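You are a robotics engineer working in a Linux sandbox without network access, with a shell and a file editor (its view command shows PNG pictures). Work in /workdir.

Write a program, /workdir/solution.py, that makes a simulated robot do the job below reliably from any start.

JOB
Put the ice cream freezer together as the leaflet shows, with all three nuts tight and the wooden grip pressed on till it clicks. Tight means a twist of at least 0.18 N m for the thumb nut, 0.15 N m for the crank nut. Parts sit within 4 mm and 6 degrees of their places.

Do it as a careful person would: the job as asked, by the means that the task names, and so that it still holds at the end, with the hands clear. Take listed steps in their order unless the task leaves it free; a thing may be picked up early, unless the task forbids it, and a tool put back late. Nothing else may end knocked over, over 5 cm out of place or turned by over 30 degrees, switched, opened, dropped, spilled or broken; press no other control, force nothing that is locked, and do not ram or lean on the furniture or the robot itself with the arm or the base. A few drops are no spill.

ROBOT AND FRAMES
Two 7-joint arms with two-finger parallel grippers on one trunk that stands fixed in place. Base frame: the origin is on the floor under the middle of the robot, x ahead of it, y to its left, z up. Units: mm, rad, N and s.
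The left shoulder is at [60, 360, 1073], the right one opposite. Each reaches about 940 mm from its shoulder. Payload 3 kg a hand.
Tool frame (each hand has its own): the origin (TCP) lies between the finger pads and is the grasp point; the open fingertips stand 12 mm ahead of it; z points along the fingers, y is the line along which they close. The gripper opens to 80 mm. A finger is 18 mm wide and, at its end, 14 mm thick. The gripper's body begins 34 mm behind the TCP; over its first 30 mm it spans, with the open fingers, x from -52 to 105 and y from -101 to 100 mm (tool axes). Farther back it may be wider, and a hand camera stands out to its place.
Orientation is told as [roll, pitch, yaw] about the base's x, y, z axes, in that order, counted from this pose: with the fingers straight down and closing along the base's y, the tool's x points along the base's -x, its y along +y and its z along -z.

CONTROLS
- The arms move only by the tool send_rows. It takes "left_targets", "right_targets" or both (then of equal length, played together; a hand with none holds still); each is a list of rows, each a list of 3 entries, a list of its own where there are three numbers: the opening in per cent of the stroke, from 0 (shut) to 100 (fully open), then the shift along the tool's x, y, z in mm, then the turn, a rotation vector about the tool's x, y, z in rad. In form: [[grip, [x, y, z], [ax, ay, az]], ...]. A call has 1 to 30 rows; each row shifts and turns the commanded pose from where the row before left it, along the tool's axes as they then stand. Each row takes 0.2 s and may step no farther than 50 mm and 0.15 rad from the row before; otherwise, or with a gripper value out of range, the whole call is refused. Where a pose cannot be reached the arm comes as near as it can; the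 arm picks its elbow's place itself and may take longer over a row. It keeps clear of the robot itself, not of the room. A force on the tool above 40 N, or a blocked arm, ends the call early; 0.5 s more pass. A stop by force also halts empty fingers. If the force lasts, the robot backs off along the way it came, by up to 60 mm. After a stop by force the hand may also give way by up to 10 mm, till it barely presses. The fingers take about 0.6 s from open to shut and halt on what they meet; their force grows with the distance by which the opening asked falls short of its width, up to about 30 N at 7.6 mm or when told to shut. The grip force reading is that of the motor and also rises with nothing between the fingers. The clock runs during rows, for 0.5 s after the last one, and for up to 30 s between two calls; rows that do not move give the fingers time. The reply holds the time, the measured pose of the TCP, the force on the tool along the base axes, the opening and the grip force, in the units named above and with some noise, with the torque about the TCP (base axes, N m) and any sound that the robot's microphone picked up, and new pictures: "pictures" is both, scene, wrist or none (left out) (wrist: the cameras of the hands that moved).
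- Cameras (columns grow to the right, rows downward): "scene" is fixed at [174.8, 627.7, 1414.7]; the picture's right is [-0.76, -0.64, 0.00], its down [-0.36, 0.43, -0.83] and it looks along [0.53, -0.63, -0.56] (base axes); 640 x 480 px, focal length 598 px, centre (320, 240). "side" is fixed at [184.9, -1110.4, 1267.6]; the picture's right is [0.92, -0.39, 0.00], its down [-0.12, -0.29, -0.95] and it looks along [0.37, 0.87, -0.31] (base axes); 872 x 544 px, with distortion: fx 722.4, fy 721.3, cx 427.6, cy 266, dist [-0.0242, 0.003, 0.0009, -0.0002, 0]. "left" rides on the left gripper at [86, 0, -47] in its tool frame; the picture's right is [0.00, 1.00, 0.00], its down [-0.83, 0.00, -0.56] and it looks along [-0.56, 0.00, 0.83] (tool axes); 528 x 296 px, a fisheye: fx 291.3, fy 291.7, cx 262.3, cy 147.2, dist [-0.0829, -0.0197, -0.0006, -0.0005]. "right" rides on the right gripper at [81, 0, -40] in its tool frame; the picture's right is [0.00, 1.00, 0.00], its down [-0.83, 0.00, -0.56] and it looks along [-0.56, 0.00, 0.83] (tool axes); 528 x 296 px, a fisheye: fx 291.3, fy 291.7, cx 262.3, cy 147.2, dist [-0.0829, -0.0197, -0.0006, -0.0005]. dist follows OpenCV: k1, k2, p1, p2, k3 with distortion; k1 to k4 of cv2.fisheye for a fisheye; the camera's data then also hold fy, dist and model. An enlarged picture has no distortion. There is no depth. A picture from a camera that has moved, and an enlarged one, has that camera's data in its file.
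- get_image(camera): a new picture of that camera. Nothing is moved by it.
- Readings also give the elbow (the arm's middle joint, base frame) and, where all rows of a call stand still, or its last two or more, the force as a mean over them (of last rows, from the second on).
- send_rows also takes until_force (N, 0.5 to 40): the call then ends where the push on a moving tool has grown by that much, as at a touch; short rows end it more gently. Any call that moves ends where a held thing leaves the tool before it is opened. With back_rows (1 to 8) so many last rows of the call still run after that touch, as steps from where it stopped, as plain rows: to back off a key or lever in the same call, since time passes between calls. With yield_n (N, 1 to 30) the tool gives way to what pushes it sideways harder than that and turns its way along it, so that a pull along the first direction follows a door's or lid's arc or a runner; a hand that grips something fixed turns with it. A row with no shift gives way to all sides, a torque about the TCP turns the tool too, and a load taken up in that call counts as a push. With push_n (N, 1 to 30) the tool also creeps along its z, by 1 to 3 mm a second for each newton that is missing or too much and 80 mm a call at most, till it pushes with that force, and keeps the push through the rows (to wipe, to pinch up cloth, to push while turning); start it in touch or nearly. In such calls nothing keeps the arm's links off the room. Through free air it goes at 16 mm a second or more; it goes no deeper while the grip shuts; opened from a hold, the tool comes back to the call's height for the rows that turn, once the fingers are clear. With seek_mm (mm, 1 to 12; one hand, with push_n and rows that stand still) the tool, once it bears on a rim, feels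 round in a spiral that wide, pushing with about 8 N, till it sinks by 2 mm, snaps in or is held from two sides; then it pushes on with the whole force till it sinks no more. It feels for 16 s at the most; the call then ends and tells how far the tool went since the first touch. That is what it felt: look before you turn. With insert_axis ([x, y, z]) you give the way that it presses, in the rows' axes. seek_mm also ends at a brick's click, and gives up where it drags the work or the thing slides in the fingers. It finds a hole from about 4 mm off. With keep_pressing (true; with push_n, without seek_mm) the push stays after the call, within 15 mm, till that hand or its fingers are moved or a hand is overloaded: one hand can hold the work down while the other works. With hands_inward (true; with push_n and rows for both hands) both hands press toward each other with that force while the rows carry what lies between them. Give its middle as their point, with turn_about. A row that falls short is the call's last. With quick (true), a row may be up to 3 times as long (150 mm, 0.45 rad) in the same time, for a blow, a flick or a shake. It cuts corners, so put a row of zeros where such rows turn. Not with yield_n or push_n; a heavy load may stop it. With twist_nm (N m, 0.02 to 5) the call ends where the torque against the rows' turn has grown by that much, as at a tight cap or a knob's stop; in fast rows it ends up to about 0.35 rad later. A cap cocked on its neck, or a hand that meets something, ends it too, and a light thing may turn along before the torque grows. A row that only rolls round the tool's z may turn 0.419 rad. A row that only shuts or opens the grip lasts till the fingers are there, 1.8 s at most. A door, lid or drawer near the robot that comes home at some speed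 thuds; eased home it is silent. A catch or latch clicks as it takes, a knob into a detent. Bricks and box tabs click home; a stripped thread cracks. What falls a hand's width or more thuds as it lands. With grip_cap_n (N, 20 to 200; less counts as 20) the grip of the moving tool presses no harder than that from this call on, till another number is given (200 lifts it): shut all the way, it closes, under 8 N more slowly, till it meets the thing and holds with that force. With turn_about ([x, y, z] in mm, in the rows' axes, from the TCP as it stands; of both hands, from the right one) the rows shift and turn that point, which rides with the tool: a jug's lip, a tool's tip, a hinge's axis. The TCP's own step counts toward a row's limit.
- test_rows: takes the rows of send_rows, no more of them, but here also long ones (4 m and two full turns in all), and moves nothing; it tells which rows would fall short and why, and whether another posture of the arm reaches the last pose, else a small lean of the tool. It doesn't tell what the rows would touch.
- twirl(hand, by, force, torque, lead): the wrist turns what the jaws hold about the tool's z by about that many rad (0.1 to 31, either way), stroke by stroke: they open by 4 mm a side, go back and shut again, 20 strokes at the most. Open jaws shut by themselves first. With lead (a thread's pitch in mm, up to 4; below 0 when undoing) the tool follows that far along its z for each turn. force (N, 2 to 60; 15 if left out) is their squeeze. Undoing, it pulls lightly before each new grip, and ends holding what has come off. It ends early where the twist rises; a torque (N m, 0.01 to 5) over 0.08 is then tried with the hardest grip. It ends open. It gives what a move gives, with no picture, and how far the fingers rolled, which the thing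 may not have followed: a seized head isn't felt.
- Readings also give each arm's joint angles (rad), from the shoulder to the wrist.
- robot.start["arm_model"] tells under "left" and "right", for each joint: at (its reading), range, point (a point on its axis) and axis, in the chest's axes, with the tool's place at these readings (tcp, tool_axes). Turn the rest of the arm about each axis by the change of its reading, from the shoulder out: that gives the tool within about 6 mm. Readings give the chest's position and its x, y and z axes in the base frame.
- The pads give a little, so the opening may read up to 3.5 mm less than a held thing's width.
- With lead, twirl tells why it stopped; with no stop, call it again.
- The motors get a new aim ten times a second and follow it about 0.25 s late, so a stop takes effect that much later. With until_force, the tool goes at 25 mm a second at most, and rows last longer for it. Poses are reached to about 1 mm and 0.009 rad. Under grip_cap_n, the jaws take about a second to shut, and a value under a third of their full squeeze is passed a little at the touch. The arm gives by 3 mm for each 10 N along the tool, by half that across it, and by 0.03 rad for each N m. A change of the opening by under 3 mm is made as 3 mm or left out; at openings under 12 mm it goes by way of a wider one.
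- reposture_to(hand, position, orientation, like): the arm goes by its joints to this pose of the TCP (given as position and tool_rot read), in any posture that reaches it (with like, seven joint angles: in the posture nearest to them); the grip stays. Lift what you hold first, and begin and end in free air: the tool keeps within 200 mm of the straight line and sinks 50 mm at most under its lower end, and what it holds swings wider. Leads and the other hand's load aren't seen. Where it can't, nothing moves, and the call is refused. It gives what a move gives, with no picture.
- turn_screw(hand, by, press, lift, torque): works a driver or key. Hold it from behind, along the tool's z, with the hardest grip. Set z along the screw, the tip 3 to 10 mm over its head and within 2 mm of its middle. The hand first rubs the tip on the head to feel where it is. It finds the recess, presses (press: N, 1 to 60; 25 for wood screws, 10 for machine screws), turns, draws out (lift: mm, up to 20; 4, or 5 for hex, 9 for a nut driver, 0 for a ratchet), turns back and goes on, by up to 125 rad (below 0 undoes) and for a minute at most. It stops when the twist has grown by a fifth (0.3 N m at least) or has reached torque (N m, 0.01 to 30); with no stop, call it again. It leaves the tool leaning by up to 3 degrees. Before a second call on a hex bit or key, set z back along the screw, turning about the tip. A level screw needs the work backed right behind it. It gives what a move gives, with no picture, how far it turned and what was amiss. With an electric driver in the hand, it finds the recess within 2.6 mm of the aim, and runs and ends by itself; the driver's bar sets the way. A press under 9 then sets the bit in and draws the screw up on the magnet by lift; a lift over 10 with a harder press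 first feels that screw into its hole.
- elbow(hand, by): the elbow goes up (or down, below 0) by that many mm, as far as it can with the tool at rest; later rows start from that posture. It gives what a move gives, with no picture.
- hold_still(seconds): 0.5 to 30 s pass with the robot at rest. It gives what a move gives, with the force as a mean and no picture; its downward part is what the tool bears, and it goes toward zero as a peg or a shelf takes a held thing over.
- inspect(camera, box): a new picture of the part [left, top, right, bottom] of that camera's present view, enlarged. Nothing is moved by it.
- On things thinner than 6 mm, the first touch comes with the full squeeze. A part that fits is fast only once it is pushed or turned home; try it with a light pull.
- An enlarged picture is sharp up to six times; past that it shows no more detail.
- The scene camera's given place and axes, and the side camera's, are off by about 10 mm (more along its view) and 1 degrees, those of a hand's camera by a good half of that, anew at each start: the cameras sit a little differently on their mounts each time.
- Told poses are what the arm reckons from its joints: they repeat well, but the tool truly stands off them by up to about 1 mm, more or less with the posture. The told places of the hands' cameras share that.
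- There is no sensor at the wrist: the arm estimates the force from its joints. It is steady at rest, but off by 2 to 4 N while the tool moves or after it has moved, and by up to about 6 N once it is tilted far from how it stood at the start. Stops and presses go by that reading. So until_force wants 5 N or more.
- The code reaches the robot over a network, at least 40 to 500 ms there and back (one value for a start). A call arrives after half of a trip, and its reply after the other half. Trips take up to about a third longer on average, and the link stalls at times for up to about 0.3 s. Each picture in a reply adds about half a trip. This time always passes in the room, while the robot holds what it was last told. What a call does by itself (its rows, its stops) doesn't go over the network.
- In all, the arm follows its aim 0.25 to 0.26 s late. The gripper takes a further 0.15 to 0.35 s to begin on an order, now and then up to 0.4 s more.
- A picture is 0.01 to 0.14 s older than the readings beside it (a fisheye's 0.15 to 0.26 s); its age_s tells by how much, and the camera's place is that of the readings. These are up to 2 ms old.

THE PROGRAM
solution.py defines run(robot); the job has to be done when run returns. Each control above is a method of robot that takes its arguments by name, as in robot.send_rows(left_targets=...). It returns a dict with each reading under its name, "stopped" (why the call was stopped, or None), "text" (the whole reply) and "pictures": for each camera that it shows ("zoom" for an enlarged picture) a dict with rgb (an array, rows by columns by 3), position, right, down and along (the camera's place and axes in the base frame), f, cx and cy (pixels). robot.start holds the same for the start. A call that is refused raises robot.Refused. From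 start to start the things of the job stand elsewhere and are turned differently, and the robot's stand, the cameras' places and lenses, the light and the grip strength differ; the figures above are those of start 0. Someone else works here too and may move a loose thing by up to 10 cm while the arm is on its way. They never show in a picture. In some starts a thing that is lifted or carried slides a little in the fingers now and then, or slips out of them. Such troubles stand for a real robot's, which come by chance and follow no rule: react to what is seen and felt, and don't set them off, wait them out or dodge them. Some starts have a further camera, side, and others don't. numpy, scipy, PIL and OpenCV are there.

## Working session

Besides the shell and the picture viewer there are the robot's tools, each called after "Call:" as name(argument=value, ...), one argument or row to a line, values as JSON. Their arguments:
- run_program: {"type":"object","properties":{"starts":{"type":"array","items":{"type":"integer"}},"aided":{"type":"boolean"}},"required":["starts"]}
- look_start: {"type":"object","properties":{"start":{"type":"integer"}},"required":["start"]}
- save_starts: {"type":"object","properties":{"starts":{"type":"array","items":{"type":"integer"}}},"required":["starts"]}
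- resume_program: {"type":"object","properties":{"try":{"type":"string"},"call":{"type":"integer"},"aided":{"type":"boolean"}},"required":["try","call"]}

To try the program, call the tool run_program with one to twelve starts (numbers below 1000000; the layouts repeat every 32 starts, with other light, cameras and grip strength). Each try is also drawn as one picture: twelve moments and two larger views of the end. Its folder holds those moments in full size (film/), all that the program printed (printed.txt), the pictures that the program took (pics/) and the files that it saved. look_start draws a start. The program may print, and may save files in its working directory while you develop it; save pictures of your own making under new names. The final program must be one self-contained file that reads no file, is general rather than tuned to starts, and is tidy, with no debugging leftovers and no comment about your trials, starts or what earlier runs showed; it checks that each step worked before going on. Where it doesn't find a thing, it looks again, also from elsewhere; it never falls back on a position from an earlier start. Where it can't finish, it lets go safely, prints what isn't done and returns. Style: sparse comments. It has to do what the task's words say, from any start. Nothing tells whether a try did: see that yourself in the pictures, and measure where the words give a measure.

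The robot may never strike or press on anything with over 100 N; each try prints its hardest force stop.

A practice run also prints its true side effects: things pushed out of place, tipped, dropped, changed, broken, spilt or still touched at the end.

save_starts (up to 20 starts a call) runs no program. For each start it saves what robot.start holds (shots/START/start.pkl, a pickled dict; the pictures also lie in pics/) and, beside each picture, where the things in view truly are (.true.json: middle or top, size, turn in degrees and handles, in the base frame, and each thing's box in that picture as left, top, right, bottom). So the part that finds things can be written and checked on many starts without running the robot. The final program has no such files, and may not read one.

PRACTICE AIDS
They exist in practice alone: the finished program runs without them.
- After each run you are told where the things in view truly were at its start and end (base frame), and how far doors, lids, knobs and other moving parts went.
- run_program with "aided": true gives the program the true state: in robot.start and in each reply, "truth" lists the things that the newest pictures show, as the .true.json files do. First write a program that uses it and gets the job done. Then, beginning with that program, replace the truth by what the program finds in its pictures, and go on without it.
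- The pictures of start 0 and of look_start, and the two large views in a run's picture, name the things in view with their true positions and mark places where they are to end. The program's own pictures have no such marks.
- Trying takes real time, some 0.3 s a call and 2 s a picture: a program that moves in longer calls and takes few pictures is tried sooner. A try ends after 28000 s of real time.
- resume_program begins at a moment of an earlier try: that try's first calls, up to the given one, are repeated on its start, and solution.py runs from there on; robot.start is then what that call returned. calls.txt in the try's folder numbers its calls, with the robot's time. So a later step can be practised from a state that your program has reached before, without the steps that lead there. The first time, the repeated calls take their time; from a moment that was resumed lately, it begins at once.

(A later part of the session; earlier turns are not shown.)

```bash
cd /workdir/src; wc -l *; cat a_geometry.py b_shapes.py c_vision.py
```

```text
  201 a_geometry.py
   74 b_shapes.py
  239 c_vision.py
   80 d_parts.py
  206 e_hand.py
  230 f_bench.py
  316 g_job.py
 1346 total
"""Assembles the ice cream freezer, guided by edge models fitted to the hand cameras' pictures."""
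from functools import cached_property, partial

import cv2
import numpy as np
from numpy import pi
from numpy.linalg import inv, norm
from scipy.spatial import cKDTree
from scipy.spatial.transform import Rotation

TABLE = 740.0
TABLE_X, TABLE_Y = (535, 1100), (-580, 600)
UP = np.array([0.0, 0.0, 1.0])
DOWNWARD = np.diag([-1.0, 1.0, -1.0])
ON_TABLE = (5, 5, 0.3, 0.001, 0.001, 0.05)


# ---------------------------------------------------------------- geometry

def spin(v):
    return Rotation.from_rotvec(v).as_matrix()


def turn_of(R):
    return Rotation.from_matrix(R).as_rotvec()


def frame(R=np.eye(3), p=(0, 0, 0)):
    T = np.eye(4)
    T[:3, :3], T[:3, 3] = R, p
    return T


def upright(x=0.0, y=0.0, z=0.0, yaw=0.0):
    return frame(spin(UP * yaw), (x, y, z))


def shifted(T, v):
    return frame(T[:3, :3], T[:3, 3] + v)


def raised(T, height):
    return shifted(T, UP * max(0, height - T[2, 3]))


def tool_pose(p, yaw=0.0, tilt=0.0):
    """Fingers down, closing across the heading `yaw` and leaning toward it by `tilt`."""
    return frame(spin(UP * yaw) @ spin([0, -tilt, 0]) @ DOWNWARD, p)


def apply(T, P):
    return np.asarray(P, float) @ T[:3, :3].T + T[:3, 3]


def wrap(angle, period=2 * pi):
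    return (angle + period / 2) % period - period / 2


def yaw_of(T):
    return np.arctan2(T[1, 0] - T[0, 1], T[0, 0] + T[1, 1])


def lean_of(T):
    return np.arccos(np.clip(T[2, 2], -1, 1))


def off_way(P, a, b):
    """How far the points lie from the way from a to b, seen from above."""
    P, way = P[..., :2] - a[:2], b[:2] - a[:2]
    return norm(P - (P @ way / (way @ way + 1e-9)).clip(0, 1)[..., None] * way, axis=-1)


def grid(*ranges):
    return np.stack(np.meshgrid(*ranges, indexing='ij'), -1).reshape(-1, len(ranges))


def spread(limit, step):
    n = int(np.ceil(limit / step - 1e-6))
    return np.arange(-n, n + 1) * step


def segments(ends, pitch):
    """Points along straight edges, each with its direction."""
    rows = [np.zeros((0, 6))]
    for a, b in np.array(ends, float):
        n = max(2, round(norm(b - a) / pitch))
        t = (np.arange(n)[:, None] + 0.5) / n
        rows.append(np.c_[a + t * (b - a), np.tile((b - a) / norm(b - a), (n, 1))])
    return np.vstack(rows)


def loop(corners, pitch):
    return segments(list(zip(corners, np.roll(corners, -1, 0))), pitch)


def ring(x, z, r, n):
    a = np.arange(n) * 2 * pi / n
    return np.c_[x + r * np.cos(a), r * np.sin(a), np.full(n, z)]


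def circle(x, z, r):
    P = ring(x, z, r, int(16 + 1.2 * r))
    return np.c_[P, np.cross(UP, P - [x, 0, z]) / r]


def cone_planes(x, z0, z1, r0, r1, n=20):
    a, c = (np.arange(n) + 0.5) * 2 * pi / n, np.cos(pi / n)
    k = c * (r1 - r0) / (z1 - z0)
    N = np.c_[np.cos(a), np.sin(a), np.full(n, -k)]
    sides = np.c_[N, N @ [x, 0, z0] + c * r0] / np.hypot(1, k)
    return np.vstack([sides, [[0, 0, 1, z1], [0, 0, -1, -z0]]])


def crossing(planes, P, eye, pad):
    """Where the rays from the points to the eye enter and leave a convex body."""
    rate = (eye - P) @ planes[:, :3].T
    t = (planes[:, 3] + pad - P @ planes[:, :3].T) / np.where(abs(rate) < 1e-9, 1e-9, rate)
    return np.where(rate <= -1e-9, t, 0).max(1).clip(0), np.where(rate > -1e-9, t, 1).min(1)


class Solid:
    """A convex piece, maybe hollow, with its sharp edges and points all over its skin."""

    def __init__(self, planes, edges, skin, hollow=None, barrel=None):
        self.planes, self.edges, self.skin = planes, edges, skin
        self.hollow, self.barrel = hollow, barrel

    def hides(self, P, eye):
        enter, leave = crossing(self.planes, P, eye, -0.15)
        hidden = leave > enter
        if self.hollow is not None:
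            a, b = crossing(self.hollow, P, eye, 0.4)
            hidden &= (a > enter) | (b < leave)
        return hidden

    def outline(self, eye):
        if self.barrel is None:
            return self.edges
        x, z0, z1, r0, r1 = self.barrel
        grazing = (r0 + (r1 - r0) / (z1 - z0) * (eye[2] - z0)) / (np.hypot(eye[0] - x, eye[1]) + 1e-6)
        if abs(grazing) > 0.95:
            return self.edges
        sides = np.arctan2(eye[1], eye[0] - x) + np.arccos(grazing) * np.array([-1, 1])
        ends = [[(x + r * np.cos(a), r * np.sin(a), z) for r, z in ((r0, z0), (r1, z1))] for a in sides]
        return np.vstack([self.edges, segments(ends, 1 + (z1 - z0) / 25)])


def cone_skin(x, z0, z1, r0, r1):
    t = np.linspace(0, 1, int(2 + (z1 - z0) / 8))
    return np.vstack([ring(x, z0 + k * (z1 - z0), r0 + k * (r1 - r0), int(6 + r1)) for k in t])


def cone(z0, z1, r0, r1=None, x=0.0, bore=0.0, rims='both'):
    r1 = r1 or r0
    edges = [np.zeros((0, 6))]
    edges += [circle(x, z0, r0)] if rims in ('both', 'foot') else []
    edges += [circle(x, z1, r1)] if rims in ('both', 'top') else []
    edges += [circle(x, z1, bore)] if bore and rims in ('both', 'top') else []
    hollow = cone_planes(x, z0 - 1, z1 + 1, bore, bore) if bore else None
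    return Solid(cone_planes(x, z0, z1, r0, r1), np.vstack(edges), cone_skin(x, z0, z1, r0, r1),
                 hollow, (x, z0, z1, r0, r1))


def block(xs, ys, zs, sharp='xyz', pitch=3.0):
    (x0, x1), (y0, y1), (z0, z1) = sorted(xs), sorted(ys), sorted(zs)
    ends = {'x': [((x0, y, z), (x1, y, z)) for y in ys for z in zs],
            'y': [((x, y0, z), (x, y1, z)) for x in xs for z in zs],
            'z': [((x, y, z0), (x, y, z1)) for x in xs for y in ys]}
    planes = np.c_[np.vstack([np.eye(3), -np.eye(3)]), [x1, y1, z1, -x0, -y0, -z0]]
    skin = segments(sum(ends.values(), []), 6)[:, :3]
    return Solid(planes, segments(sum((ends[k] for k in sharp), []), pitch), skin)


class Shape:
    def __init__(self, solids, marks=()):
        self.solids, self.marks = solids, list(marks)
        self.skin = np.vstack([np.zeros((0, 3))] + [s.skin for s in solids])

    def hides(self, P, eye):
        return np.any([np.zeros(len(P), bool)] + [s.hides(P, eye) for s in self.solids], axis=0)

    def outline(self, T, eye):
        """Edge points that are in sight from the eye, with their directions, in the shape's frame."""
        eye = apply(inv(T), eye)
        edges = np.vstack([s.outline(eye) for s in self.solids] + self.marks)
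        return edges[~self.hides(edges[:, :3], eye)]


class Placement:
    """A pose to be estimated: a first guess, and how far it may be shifted and turned about a pivot."""

    def __init__(self, T, slack, pivot=None):
        self.guess, self.slack = T.copy(), np.array(slack, float)
        self.pivot = np.array(T[:3, 3] if pivot is None else pivot, float)
        self.offset = np.zeros(6)

    @property
    def T(self):
        return frame(spin(self.offset[3:]), self.pivot + self.offset[:3]) @ shifted(self.guess, -self.pivot)


# ---------------------------------------------------------------- shapes, in mm from the middle of the foot

def both_ends(make):
    return [piece for sign in (1, -1) for piece in make(sign)]


def tub_shape():
    rims = [loop(ring(0, z, r, 16), 7) for z, r in ((134.8, 83.8), (134.8, 74.1), (0, 73.7))]
    hoops = [loop(ring(0, z, 74.4 + z * 0.075, 16), 12) for z in (18, 29.4, 99.6, 111.8)]
    wall = Solid(cone_planes(0, 0, 134.8, 73.7, 83.8, 16), np.vstack(rims + hoops), cone_skin(0, 0, 135, 75, 85),
                 cone_planes(0, 19.5, 136, 65.4, 74.2, 16))
    ears = both_ends(lambda s: [block((83 * s, 116.8 * s), (-13.8, 13.8), (127.5, 134.6)),
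                                cone(134.6, 160, 2.9, x=102 * s, rims='none')])
    return Shape([wall, cone(20, 30.8, 45.8, bore=42.4, rims='top')] + ears)


def can_shape():
    return Shape([cone(0, 118, 41, bore=39)])


def dasher_shape():
    cross = both_ends(lambda s: [block((28 * s, 36 * s), (-2.45, 2.45), (0, 99.5), pitch=6),
                                 block((-2.45, 2.45), (28 * s, 36 * s), (0, 99.5), pitch=6)])
    for z in (7, 53, 97):
        cross += [block((-29, 29), (-2, 2), (z - 2.5, z + 2.5), 'x', 6),
                  block((-2, 2), (-29, 29), (z - 2.5, z + 2.5), 'y', 6)]
    return Shape([cone(0, 155, 5.9, rims='top'), block((-4.1, 4.1), (-4.1, 4.1), (155, 165.5), pitch=1.5),
                  cone(165.5, 180.5, 2.95, rims='none'), cone(180.5, 182, 2.95, 1.9, rims='top')] + cross)


def lid_shape():
    return Shape([cone(0, 8, 45, bore=6.8, rims='foot'), cone(8, 11, 45, 44, bore=6.8, rims='top'),
                  cone(11, 28, 15, bore=6.8)])


def bridge_shape():
    side = [(94.5, 0), (55.3, 0), (55.3, 25.5), (9.5, 25.5)], [(94.5, 6.7), (63.5, 6.7), (63.5, 32.7), (9.5, 32.7)]
    lines = [[(x * s, y, z) for x, z in pair] for path in side for pair in zip(path, path[1:])
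             for s in (1, -1) for y in (11.65, -11.65)]
    lines += [[(x * s, y, z) for y in (11.65, -11.65)] for path in side for x, z in path[1:3] for s in (1, -1)]
    width = (-11.65, 11.65)
    ends = both_ends(lambda s: [block((14 * s, 63.5 * s), width, (25.5, 32.7), ''),
                                block((55.3 * s, 63.5 * s), width, (0, 32), ''),
                                block((56 * s, 97 * s), width, (0, 6.7), ''), cone(0, 6.7, 14, x=102 * s, bore=3.2)])
    return Shape([cone(25, 41.8, 15.05, bore=6.6)] + ends, [segments(lines, 3)])


def crank_shape():
    hole = loop([(4.05 * a, 4.05 * b, 11.9) for a, b in ((1, 1), (-1, 1), (-1, -1), (1, -1))], 1.3)
    return Shape([cone(0, 11.9, 14), block((9, 73), (-8.05, 8.05), (0, 10.9), 'x'), cone(0, 11.9, 12, x=80),
                  cone(11.9, 37, 3.95, x=80, rims='none'), cone(37, 37.9, 3.95, 2.9, x=80, rims='top')], [hole])


def nut_shape(collar, neck, radius, top):
    return Shape([cone(0, neck, collar, bore=3.25, rims='foot'), cone(neck, 15, radius, bore=3.25, rims='foot'),
                  cone(15, 16, radius, top, bore=3.25, rims='top')])


def grip_shape():
    return Shape([cone(0, 26, 11, 13.35, rims='foot'), cone(26, 36, 13.35, 13.55, rims='none'),
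                  cone(36, 42, 13.55, 11, rims='top')])


def fingers_shape(opening):
    gap = opening / 2
    lines = np.array([[(9, 1.5, 9.4), (9, 12, 9.4)], [(9, 9.43, 8), (9, 9.49, -5)], [(9, 14.45, 7), (9, 14.55, -5)],
                      [(7, 8.65, -5.85), (-7, 8.67, -5.85)], [(-8.68, 1, -5.85), (-8.68, 8, -5.85)],
                      [(9, 17.17, -8), (9, 24.66, -19)]]) + [0, gap, 0]
    steps = (0.3, 14.5, -6, 10.5), (9, 19, -12, -6), (12, 24, -19, -12), (12, 26, -36, -19)
    solids = both_ends(lambda s: [block((-9, 9), (s * (gap + a), s * (gap + b)), zs, '') for a, b, *zs in steps])
    cover = Shape(solids + [block((-19, 19), (-100, 100), (-90, -35), '')])
    return cover, Shape([], [segments(lines * [1, s, 1], 0.8) for s in (1, -1)])


# ---------------------------------------------------------------- vision

class View:
    """An undistorted picture of a hand camera, whose true seat on the hand is `mount`."""

    def __init__(self, picture, mount, covers=()):
        self.rgb, self.mount, self.covers = picture['rgb'], mount, list(covers)
        self.f, self.centre = picture['f'], np.array([picture['cx'], picture['cy']])
        self.size = np.array(self.rgb.shape[1::-1])
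        self.tool = camera_frame(picture) @ inv(mount.guess)
        self.soft = cv2.GaussianBlur(np.sqrt(self.rgb.astype(np.float32) + 8), (0, 0), 0.8)

    @property
    def camera(self):
        return self.tool @ self.mount.T

    def project(self, P):
        v = apply(inv(self.camera), P)
        return v[..., :2] / np.maximum(v[..., 2:], 1) * self.f + self.centre

    def scale(self, point):
        """Pixels for each mm at that point."""
        return self.f / max(apply(inv(self.camera), point)[2], 40)

    def inside(self, u, margin=0):
        return np.all((u >= margin) & (u < self.size - 1 - margin), axis=-1)

    def covered(self, P, others=()):
        hidden = np.zeros(len(P), bool)
        for shape, T in [*self.covers, *others]:
            hidden |= shape.hides(apply(inv(T), P), apply(inv(T), self.camera[:3, 3]))
        return hidden

    def outline(self, shape, T):
        """Edge points of the shape in its own frame, and the edges' normals in the picture."""
        edges = shape.outline(T, self.camera[:3, 3])
        P = edges[:, :3]
        along = self.project(apply(T, P + 0.1 * edges[:, 3:])) - self.project(apply(T, P))
        length = norm(along, axis=1) + 1e-9
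        keep = length > 0.25 * np.median(length)
        return P[keep], (along[:, ::-1] * [-1, 1] / length[:, None])[keep]

    def shown(self, shape, T, others):
        """The share of the shape's edges that nothing else hides."""
        P = apply(T, self.outline(shape, T)[0])
        return np.mean(self.inside(self.project(P), 4) & ~self.covered(P, others))

    def nearest_edges(self, u, normal, width):
        """Offset along each normal to the most likely edge in the picture, and its strength."""
        steps = np.arange(-width - 1, width + 1.01, 0.5)
        profile = 0
        for k in (-1.5, 0, 1.5):
            q = (u + k * normal[:, ::-1] * [-1, 1])[:, None] + steps[:, None] * normal[:, None]
            profile = profile + cv2.remap(self.soft, q.astype(np.float32), None, cv2.INTER_LINEAR) / 3
        g, steps = norm(profile[:, 2:] - profile[:, :-2], axis=2), steps[1:-1]
        peak = (g[:, 1:-1] >= g[:, 2:]) & (g[:, 1:-1] > g[:, :-2])
        merit = peak * np.sqrt(g[:, 1:-1]) * np.exp(-(steps[1:-1] / width) ** 2)
        i, j = np.arange(len(u)), merit.argmax(1) + 1
        a, b, c = g[i, j - 1], g[i, j], g[i, j + 1]
        return steps[j] + 0.25 * ((a - c) / np.minimum(a - 2 * b + c, -1e-6)).clip(-2, 2), b * peak.any(1)

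    @cached_property
    def gradients(self):
        return [cv2.Sobel(self.soft, cv2.CV_32F, dx, 1 - dx) / 8 for dx in (1, 0)]

    @cached_property
    def grain(self):
        return 0.04 + 2 * float(np.percentile(norm(self.gradients[0], axis=2), 40))

    @cached_property
    def tints(self):
        """Brightness, redness and yellowness of each pixel, as logarithms against the table's."""
        colour = 2 * np.log(self.soft)
        u = self.project(grid(np.arange(*TABLE_X, 10), np.arange(*TABLE_Y, 10), [TABLE]))
        u = u[self.inside(u)].astype(int)
        colour = colour - np.median(colour[u[:, 1], u[:, 0]], axis=0)
        return colour @ np.array([[1 / 3, 1 / 3, 1 / 3], [1, -1, 0], [-1, 2, -1]]).T

    def tinted(self, tint):
        return np.all((self.tints > tint[0]) & (self.tints < tint[1]), axis=-1)

    def share(self, tint, P, others):
        """How many of the points in sight have the tint."""
        u = self.project(P)
        u = u[self.inside(u) & ~self.covered(P, others)].astype(int)
        return self.tinted(tint)[u[:, 1], u[:, 0]].sum() / max(len(u), 1)

    def edge_maps(self, tolerance):
        """For eight directions, how much more an edge stands out near each pixel than round about."""
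        gx, gy = self.gradients
        g = [norm(gx * np.cos(k * pi / 8) + gy * np.sin(k * pi / 8), axis=2) for k in range(8)]
        disc = cv2.getStructuringElement(cv2.MORPH_ELLIPSE, (2 * tolerance + 1,) * 2)
        maps = []
        for k in range(8):
            clear = np.maximum(g[k] - 1.5 * g[k - 4], 0) ** 2
            near = cv2.dilate((clear / (clear + (1.5 * self.grain) ** 2)).astype(np.float32), disc)
            maps.append(near - 0.7 * cv2.blur(near, (12 * tolerance + 9,) * 2))
        return np.array(maps)


def camera_frame(picture):
    axes = np.array([picture['right'], picture['down'], picture['along']]).T
    return frame(Rotation.from_matrix(axes).as_matrix(), picture['position'])


class Sight:
    """A shape in a view; it is placed in the tool's frame if it rides on the hand."""

    def __init__(self, view, shape, placement, riding=False, behind=(), trust=0.3):
        self.view, self.shape, self.placement, self.behind = view, shape, placement, behind
        self.parent = view.tool if riding else np.eye(4)
        self.trust, self.count, self.agreement = trust, 0, 0.0

    @property
    def T(self):
        return self.parent @ self.placement.T

    def associate(self, width):
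        view, T = self.view, self.T
        P, normal = view.outline(self.shape, T)
        u = view.project(apply(T, P))
        keep = view.inside(u, 4) & ~view.covered(apply(T, P), self.behind)
        self.points, self.normal, self.count = P[keep], normal[keep], keep.sum()
        if self.count:
            offset, strength = view.nearest_edges(u[keep], self.normal, width)
            self.found = u[keep] + offset[:, None] * self.normal
            self.weight = (strength > view.grain) * np.minimum(strength / (5 * view.grain), 1)

    def linearise(self):
        """Residuals in pixels, and their slopes by the shape's placement and by the camera's."""
        view, T, camera = self.view, self.T, self.view.camera
        X = apply(T, self.points)
        v = apply(inv(camera), X)
        residual = np.sum((view.project(X) - self.found) * self.normal, axis=1)
        a = np.c_[self.normal, -np.sum(self.normal * v[:, :2], axis=1) / v[:, 2]]
        a = a * view.f / v[:, 2:] @ camera[:3, :3].T
        slopes = [np.c_[a @ base[:3, :3], np.cross(X - apply(base, p.pivot + p.offset[:3]), a) @ base[:3, :3]]
                  for base, p in ((self.parent, self.placement), (view.tool, view.mount))]
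        near = 1 + 0.25 * view.f / np.median(v[:, 2])
        self.agreement = np.mean((abs(residual) < near) & (self.weight > 0))
        return residual, slopes[0], -slopes[1]


def fit(sights, free, widths):
    """Moves the free placements till the shapes' edges lie on those of the pictures."""
    slack = np.concatenate([p.slack for p in free]) + 1e-6
    for width in widths:
        for sight in sights:
            sight.associate(width)
        for _ in range(4):
            H = np.diag(slack ** -2)
            b = H @ np.concatenate([p.offset for p in free])
            for sight in sights:
                if not sight.count:
                    continue
                r, own, mount = sight.linearise()
                J = np.hstack([own * (p is sight.placement) + mount * (p is sight.view.mount) for p in free])
                w = sight.trust * sight.weight / (1 + (r / max(0.6, width / 4)) ** 2)
                H, b = H + J.T @ (w[:, None] * J), b + J.T @ (w * r)
            for p, step in zip(free, np.linalg.solve(H, b).reshape(-1, 6)):
                p.offset = p.offset - step


def match(view, maps, shape, T, shifts, others=()):
    """How well the shape's edges agree with the picture at each of the shifts from T."""
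    P, normal = view.outline(shape, T)
    P, normal = apply(T, P[::1 + len(P) // 200]), normal[::1 + len(P) // 200]
    clear = ~view.covered(P, others)
    direction = np.round(np.arctan2(normal[clear, 1], normal[clear, 0]) * 8 / pi).astype(int) % 8
    u = view.project(P[clear] + shifts[:, None])
    inside = view.inside(u)
    u = np.round(u * inside[..., None]).astype(int)
    total = np.sum(maps[direction, u[..., 1], u[..., 0]] * inside, axis=1)
    return total / np.maximum(inside.sum(1), 0.5 * len(P) + 1)


def locate(views, shape, T, pivot, reach, turns, slack, riding=False, behind=()):
    """Searches round pose T, by shifts up to `reach` and the turns about the pivot, and fits the best.

    Gives the pose, and the share of the edges in sight that the worst picture bears out.
    """
    parents = [view.tool if riding else np.eye(4) for view in views]
    scale = max(view.scale(apply(parent, pivot)) for view, parent in zip(views, parents))
    step = max(0.8, 2.5 / scale, max(reach) / 10)
    shifts = grid(*[spread(r, step) for r in reach])
    tolerance = int(np.ceil(0.6 * step * scale))
    guesses = [frame(spin(turn), pivot) @ shifted(T, -pivot) for turn in turns]
    scores = -0.03 * norm(shifts, axis=1) / max(reach) - 0.1 * norm(turns, axis=1)[:, None]
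    for view, parent in zip(views, parents):
        maps = view.edge_maps(tolerance)
        scores += [match(view, maps, shape, parent @ G, shifts @ parent[:3, :3].T, behind) for G in guesses]
    i, j = np.unravel_index(scores.argmax(), scores.shape)
    placement = Placement(T, slack, pivot)
    placement.offset = np.r_[shifts[j], turns[i]]
    sights = [Sight(view, shape, placement, riding, behind) for view in views]
    fit(sights, [placement], np.geomspace(2 * tolerance + 2, 2.5, 4))
    return placement.T, min(sight.agreement * min(1, sight.count / 8) for sight in sights)


def scan(view, part, stance, others):
    """The likeliest poses of a part that rests on the table in this stance, best first."""
    step = 3 + part.radius / 25
    spots = grid(np.arange(*TABLE_X, step), np.arange(*TABLE_Y, step), [TABLE])
    heart = apply(stance, part.heart)
    u = view.project(spots + heart[2] * UP)
    spots, u = spots[view.inside(u)], u[view.inside(u)].astype(int)
    if not len(spots):
        return []
    scale = view.scale(spots.mean(0))
    size = int(part.blot * scale) * 2 + 1
    tinted = cv2.blur(view.tinted(part.tint).astype(np.float32), (size, size))
    spots = spots[tinted[u[:, 1], u[:, 0]] > 0.4]
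    spots = spots[~view.covered(spots + heart[2] * UP, others)]
    maps = view.edge_maps(int(np.ceil(0.6 * step * scale)))
    span = part.period if lean_of(stance) < 0.01 else 2 * pi
    yaws = spread(span / 2, 1.5 * step / part.radius)
    cells = np.unique(spots // 50, axis=0, return_inverse=True)[1].ravel()
    found = []
    for cell in np.unique(cells):
        here = spots[cells == cell]
        middle = here.mean(0)
        for yaw in yaws:
            T = upright(*middle, yaw) @ upright(*-heart[:2]) @ stance
            score = match(view, maps, part.shape, T, here - middle)
            found.append((score.max(), shifted(T, here[score.argmax()] - middle)))
    return [T for _, T in sorted(found, key=lambda item: -item[0])]


def recognise(view, part, T, others):
    """Fits a part near pose T; gives its pose and how well edges and colour bear it out."""
    turns = spread(0.06 if part.period or lean_of(T) > 0.3 else 0, 4 / part.radius)[:, None] * UP
    T, agreement = locate([view], part.shape, T, apply(T, part.heart), (8, 8, 0), turns, ON_TABLE, behind=others)
    body = apply(T, part.heart + 0.85 * (part.shape.skin - part.heart))
    around = ring(0, 0, part.radius + 9, 40) + [*apply(T, part.heart)[:2], TABLE]
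    plausible = (view.share(part.tint, body, others) > 0.4
                 and view.share(BARE, around, [*others, (part.shape, T)]) > 0.4)
    return T, agreement * plausible * min(1, 2 * view.shown(part.shape, T, others))
```

```bash
cd /workdir/src; cat d_parts.py e_hand.py
```

```text
# ---------------------------------------------------------------- parts

# Least and greatest brightness, redness and yellowness.
WOOD = (-2, 0.15, -0.3), (0.8, 0.7, 0.33)
BRASS = (-1.2, -0.15, 0.3), (1.2, 0.5, 3)
RED = (-2, 0.6, -3), (1, 3, -0.3)
BLACK = (-5, -0.3, -0.3), (-0.55, 0.3, 0.3)
STEEL = (-1.5, -0.2, -0.25), (2, 0.2, 0.25)
BARE = (-1.2, -0.16, -0.16), (0.42, 0.16, 0.16)


class Part:
    """A kind of thing. It looks the same after a turn by `period`; 0 stands for round.

    Its tint fills much of what is seen within `blot` mm of its `heart`.
    """

    def __init__(self, name, shape, period, tint, heart, blot, holds):
        self.name, self.shape, self.period, self.tint, self.holds = name, shape, period, tint, holds
        self.heart, self.blot = np.array(heart, float), blot
        self.radius = norm((shape.skin - self.heart)[:, :2], axis=1).max()


class Hold:
    """A pose of the tool in a part's frame, and the width between the pads. A firm one is fit for mounting."""

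    def __init__(self, p, yaw, tilt, width, firm=True):
        self.T, self.tilt, self.width, self.firm = tool_pose(p, yaw, tilt), abs(tilt), width, firm
        self.opening = width + 16


COMPASS = np.arange(24) * pi / 12
TILTS = 0, 0.3, -0.3, 0.55, -0.55


def all_round(z, width, offset=0.0, yaws=COMPASS, tilts=TILTS, firm=TILTS):
    return [Hold((-s * np.sin(a), s * np.cos(a), z), a, tilt, width, tilt in firm)
            for a in yaws for s in {offset, -offset} for tilt in tilts]


def across(x, z, width, yaws):
    return [Hold((x, 0, z), a, tilt, width) for a in yaws for tilt in (0, 0.3, -0.3)]


STAVES = [(k + 0.5) * pi / 8 + half for k in range(-3, 3) for half in (0, pi)]
TUB = Part('tub', tub_shape(), pi, WOOD, (0, 0, 90), 50, all_round(127, 9.5, 77, STAVES, [0]))
CAN = Part('can', can_shape(), 0, STEEL, (0, 0, 60), 25, all_round(113, 3.6, 40))
DASHER = Part('dasher', dasher_shape(), pi / 2, STEEL, (0, 0, 60), 36, all_round(152, 11.5))
LID = Part('lid', lid_shape(), 0, STEEL, (0, 0, 11), 25, all_round(32, 29.2))
BRIDGE = Part('bridge', bridge_shape(), pi, RED, (0, 0, 30), 12,
              across(-26, 38, 23.5, [0]) + across(26, 38, 23.5, [pi]) + all_round(47, 29.2, firm=[]))
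CRANK = Part('crank arm', crank_shape(), 2 * pi, RED, (38, 0, 8), 8, across(26, 14.5, 15.4, [0, pi]))
THUMB_NUT = Part('thumb nut', nut_shape(8, 5.8, 12.9, 12.05), 0, BRASS, (0, 0, 12), 9, all_round(17, 25.2, firm=[0]))
CRANK_NUT = Part('crank nut', nut_shape(9.2, 5.1, 14.4, 14), 0, BLACK, (0, 0, 12), 10, all_round(17, 29, firm=[0]))
GRIP = Part('wooden grip', grip_shape(), 0, WOOD, (0, 0, 26), 9, all_round(33, 26.1, firm=[0]))


class Thing:
    """A part in the room. `seat` is its place in the tub's frame, once it is mounted."""

    def __init__(self, part):
        self.part, self.T, self.seat, self.lost = part, None, None, True

    @property
    def skin(self):
        return apply(self.T, self.part.shape.skin)

    @property
    def top(self):
        return self.skin[:, 2].max()

    @property
    def on_table(self):
        return self.skin[:, 2].min() < TABLE + 10

    @property
    def heart(self):
        return apply(self.T, self.part.heart)


# ---------------------------------------------------------------- hands

class Trouble(Exception):
    """A step did not work out."""


class Link:
    """The robot, with its latest readings and all that it has heard."""

    def __init__(self, robot):
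        self.robot, self.readings, self.heard = robot, dict(robot.start), ''

    def call(self, control, **arguments):
        reply = getattr(self.robot, control)(**arguments)
        self.readings.update(reply)
        self.heard += str(reply.get('heard', ''))
        return reply


BODY_BOXES = np.array([[(-22, -101, -50), (22, 101, -34)], [(-33, -101, -105), (33, 101, -50)],
                       [(30, -16, -110), (106, 16, -34)], [(-53, -30, -92), (-32, 30, -54)],
                       [(-88, -50, -150), (50, 50, -105)], [(-50, -50, -260), (50, 50, -150)]])


def hand_boxes(opening):
    gap = opening / 2
    fingers = [[(-9, gap, -6), (9, gap + 15, 12)], [(-9, -gap - 15, -6), (9, -gap, 12)],
               [(-10, gap + 8, -36), (10, gap + 26, -6)], [(-10, -gap - 26, -36), (10, -gap - 8, -6)]]
    return np.vstack([fingers, BODY_BOXES])


def box_distance(boxes, T, P):
    P = apply(inv(T), P)
    P = P[norm(P[:, :2], axis=1) < 136, None]
    return norm(np.maximum(boxes[:, 0] - P, P - boxes[:, 1]).clip(0), axis=2).min(initial=30)


def sag(T, opening):
    """How far the lowest point of the hand lies under the TCP."""
    return -(hand_boxes(opening) * T[2, :3]).min(1).sum(1).min()


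class Hand:
    def __init__(self, link, name):
        self.link, self.name, self.side = link, name, 1 if name == 'right' else -1
        self.shoulder = np.array(link.readings['chest position']) + [60, -360 * self.side, 0]
        self.lens = link.readings['pictures'][name]
        self.mount = Placement(inv(self.T) @ camera_frame(self.lens), [12, 6, 10, 0.008, 0.008, 0.008])
        self.jaws, self.still = 80.0, True
        self.load = self.hold = self.carried = None

    def reading(self, name):
        return np.array(self.link.readings[f'{self.name}_{name}'], float)

    @property
    def T(self):
        R = Rotation.from_euler('xyz', self.reading('tool_rot')).as_matrix()
        return frame(R @ DOWNWARD, self.reading('position'))

    def coordinates(self, T):
        """Position, swing off the vertical, and the yaw on the branch that the wrist can take."""
        R = T[:3, :3] @ DOWNWARD
        yaw, middle = yaw_of(R), self.easy_yaw(T)
        return np.r_[T[:3, 3], turn_of(R @ spin(-yaw * UP)), middle + wrap(yaw - middle)]

    def easy_yaw(self, T):
        x, y, _ = T[:3, 3] - self.shoulder
        return np.arctan2(y, x) + self.side * pi / 4

    def wrist(self, T):
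        axis = T[:3, 2]
        flange = T[:3, 3] - 207 * axis
        inward = np.cross(axis, np.cross(self.shoulder - flange, axis))
        return flange + 88 * inward / norm(inward)

    def strain(self, T):
        """Zero for an easy pose, growing toward the limits of the arm and infinite past them."""
        stretch = norm(self.wrist(T) - self.shoulder)
        twist = abs(self.coordinates(T)[6] - self.easy_yaw(T))
        if stretch > 706 or twist > 2.55:
            return np.inf
        return max(0, stretch - 670) / 3 + 10 * max(0, twist - 1.8) + twist

    def clearance(self, T, opening, P):
        """The room between the hand at pose T and the points."""
        if T[2, 3] - sag(T, opening) < TABLE + 1.5:
            return 0.0
        P = P[(norm(P[:, :2] - T[:2, 3], axis=1) < 260) & (P[:, 2] > T[2, 3] - 80)]
        v = P - self.wrist(T)
        axle = np.cross(T[:3, 2], self.wrist(T) - T[:3, 3]) / 88
        housing = norm(v - (v @ axle).clip(-85, 85)[:, None] * axle, axis=1).min(initial=99) - 62
        return min(box_distance(hand_boxes(opening), T, P), housing)

    def rows(self, steps):
        return [[self.jaws / 0.8, step[:3, 3].tolist(), turn_of(step[:3, :3]).tolist()] for step in steps]

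    def send(self, rows, **options):
        """Tells whether the rows were stopped, which is trouble unless the options ask for it."""
        self.still = False
        for k in range(0, len(rows), 30):
            stop = self.link.call('send_rows', **{self.name + '_targets': rows[k:k + 30]}, **options)['stopped']
            if self.load and not self.holding:
                raise Trouble(f'the {self.load.part.name} slipped out of the fingers')
            if stop and not options:
                raise Trouble(stop)
            if stop:
                return True
        return False

    def route(self, poses, pace):
        steps, last = [], self.T
        for goal in poses:
            a = self.coordinates(last)
            way = self.coordinates(goal) - a
            n = 1 + int(max(norm(way[:3]) / pace, (norm(way[3:6]) + abs(way[6])) / 0.09))
            for t in np.arange(1, n + 1) / n:
                c = a + way * t * t * (3 - 2 * t)
                T = frame(spin(c[3:6]) @ spin(UP * c[6]) @ DOWNWARD, c[:3])
                steps.append(inv(last) @ T)
                last = T
        return self.rows(steps)

    def miss(self, T):
        step = inv(self.T) @ T
        return np.hypot(norm(step[:3, 3]), 70 * norm(turn_of(step[:3, :3])))

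    def go(self, *poses, within=2.0, pace=30):
        for _ in range(4):
            self.send(self.route(poses, pace))
            poses = poses[-1:]
            if self.miss(poses[0]) < within:
                return
        if self.miss(poses[0]) > within + 2:
            raise Trouble(f'the {self.name} hand falls short of its aim')

    def feel(self, T, force=7):
        """Goes slowly toward T; tells whether it touched something."""
        return self.send(self.route([T], 6), until_force=force)

    def twist(self, opening, angle):
        """Rows that set the fingers and then follow a thread of 1 mm pitch through the angle."""
        self.jaws, n = opening, 1 + int(abs(angle) / 0.4)
        return self.rows([np.eye(4)] + [upright(z=angle / (2 * pi * n), yaw=angle / n)] * n)

    def let_twist_go(self, opening):
        """Opens the fingers; gives the twist that they bore."""
        loaded = self.reading('moment')[2]
        self.grip(opening)
        return loaded - self.reading('moment')[2]

    def grip(self, opening):
        self.jaws = min(opening, 80)
        self.send(self.rows([np.eye(4)]))

    @property
    def holding(self):
        width = self.hold.width
        return max(1.5, width - 4) < self.reading('opening') < width + 3

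    def rest(self):
        if not self.still:
            self.link.call('hold_still', seconds=0.5)
            self.still = True

    def view(self, box):
        self.rest()
        picture = self.link.call('inspect', camera=self.name, box=[int(v) for v in box])['pictures']['zoom']
        view = View(picture, self.mount)
        view.covers.append((fingers_shape(self.reading('opening'))[0], view.tool))
        return view

    def look(self, P, margin):
        """An enlarged view of the points. Enlargements are square, so a strip sets their size."""
        self.rest()
        v = apply(inv(self.T @ self.mount.T), P)
        u = (v[:, :2] / v[:, 2:].clip(20)).clip(-1.1, 1.1)
        middle = ((u.min(0) + u.max(0)) / 2).clip((-0.9, -0.5), (0.9, 0.5))
        half = max(0.15, abs(u - middle).max() + margin / v[:, 2].mean())
        u = middle + [(-half, -0.02), (half, 0.02)]
        r = norm(u, axis=1, keepdims=True) + 1e-9
        t, (k1, k2) = np.arctan(r), self.lens['dist'][:2]
        u = u / r * t * (1 + k1 * t ** 2 + k2 * t ** 4) * self.lens['f'] + [self.lens['cx'], self.lens['cy']]
        rows, columns = self.lens['rgb'].shape[:2]
        row = np.clip(u[:, 1].mean(), 6, rows - 6)
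        return self.view([max(u[0, 0], 0), row - 6, min(u[1, 0], columns), row + 6])

    def view_fingers(self):
        return self.view([90, 230, 434, 296])

    def find_camera(self, views):
        """Finds the camera's true seat from views of the open fingers; gives the sights that tie it down."""
        edges = fingers_shape(80)[1]
        shifts = grid(spread(14, 1), spread(14, 1), spread(40, 2)) @ self.mount.guess[:3, :3].T
        dark, bright = grid([9], [-47.5, -43, 43, 47.5], [-4, 7]), grid([9], [-52, 52], [-4, 1, 6])
        score = 0
        for view in views:
            score += match(view, view.edge_maps(2), edges, view.tool, -shifts @ view.tool[:3, :3].T)
            for P, sign in ((bright, 1), (dark, -1)):
                u = np.round(view.project(apply(view.tool, P - shifts[:, None]))).astype(int).clip(0, view.size - 1)
                score += sign * np.log(view.soft.mean(2))[u[..., 1], u[..., 0]].mean(1)
        self.mount.offset[:3] = shifts[score.argmax()]
        sights = [Sight(view, edges, Placement(np.eye(4), np.zeros(6)), riding=True) for view in views]
        fit(sights, [self.mount], (6, 4, 3, 2.5))
        return sights
```

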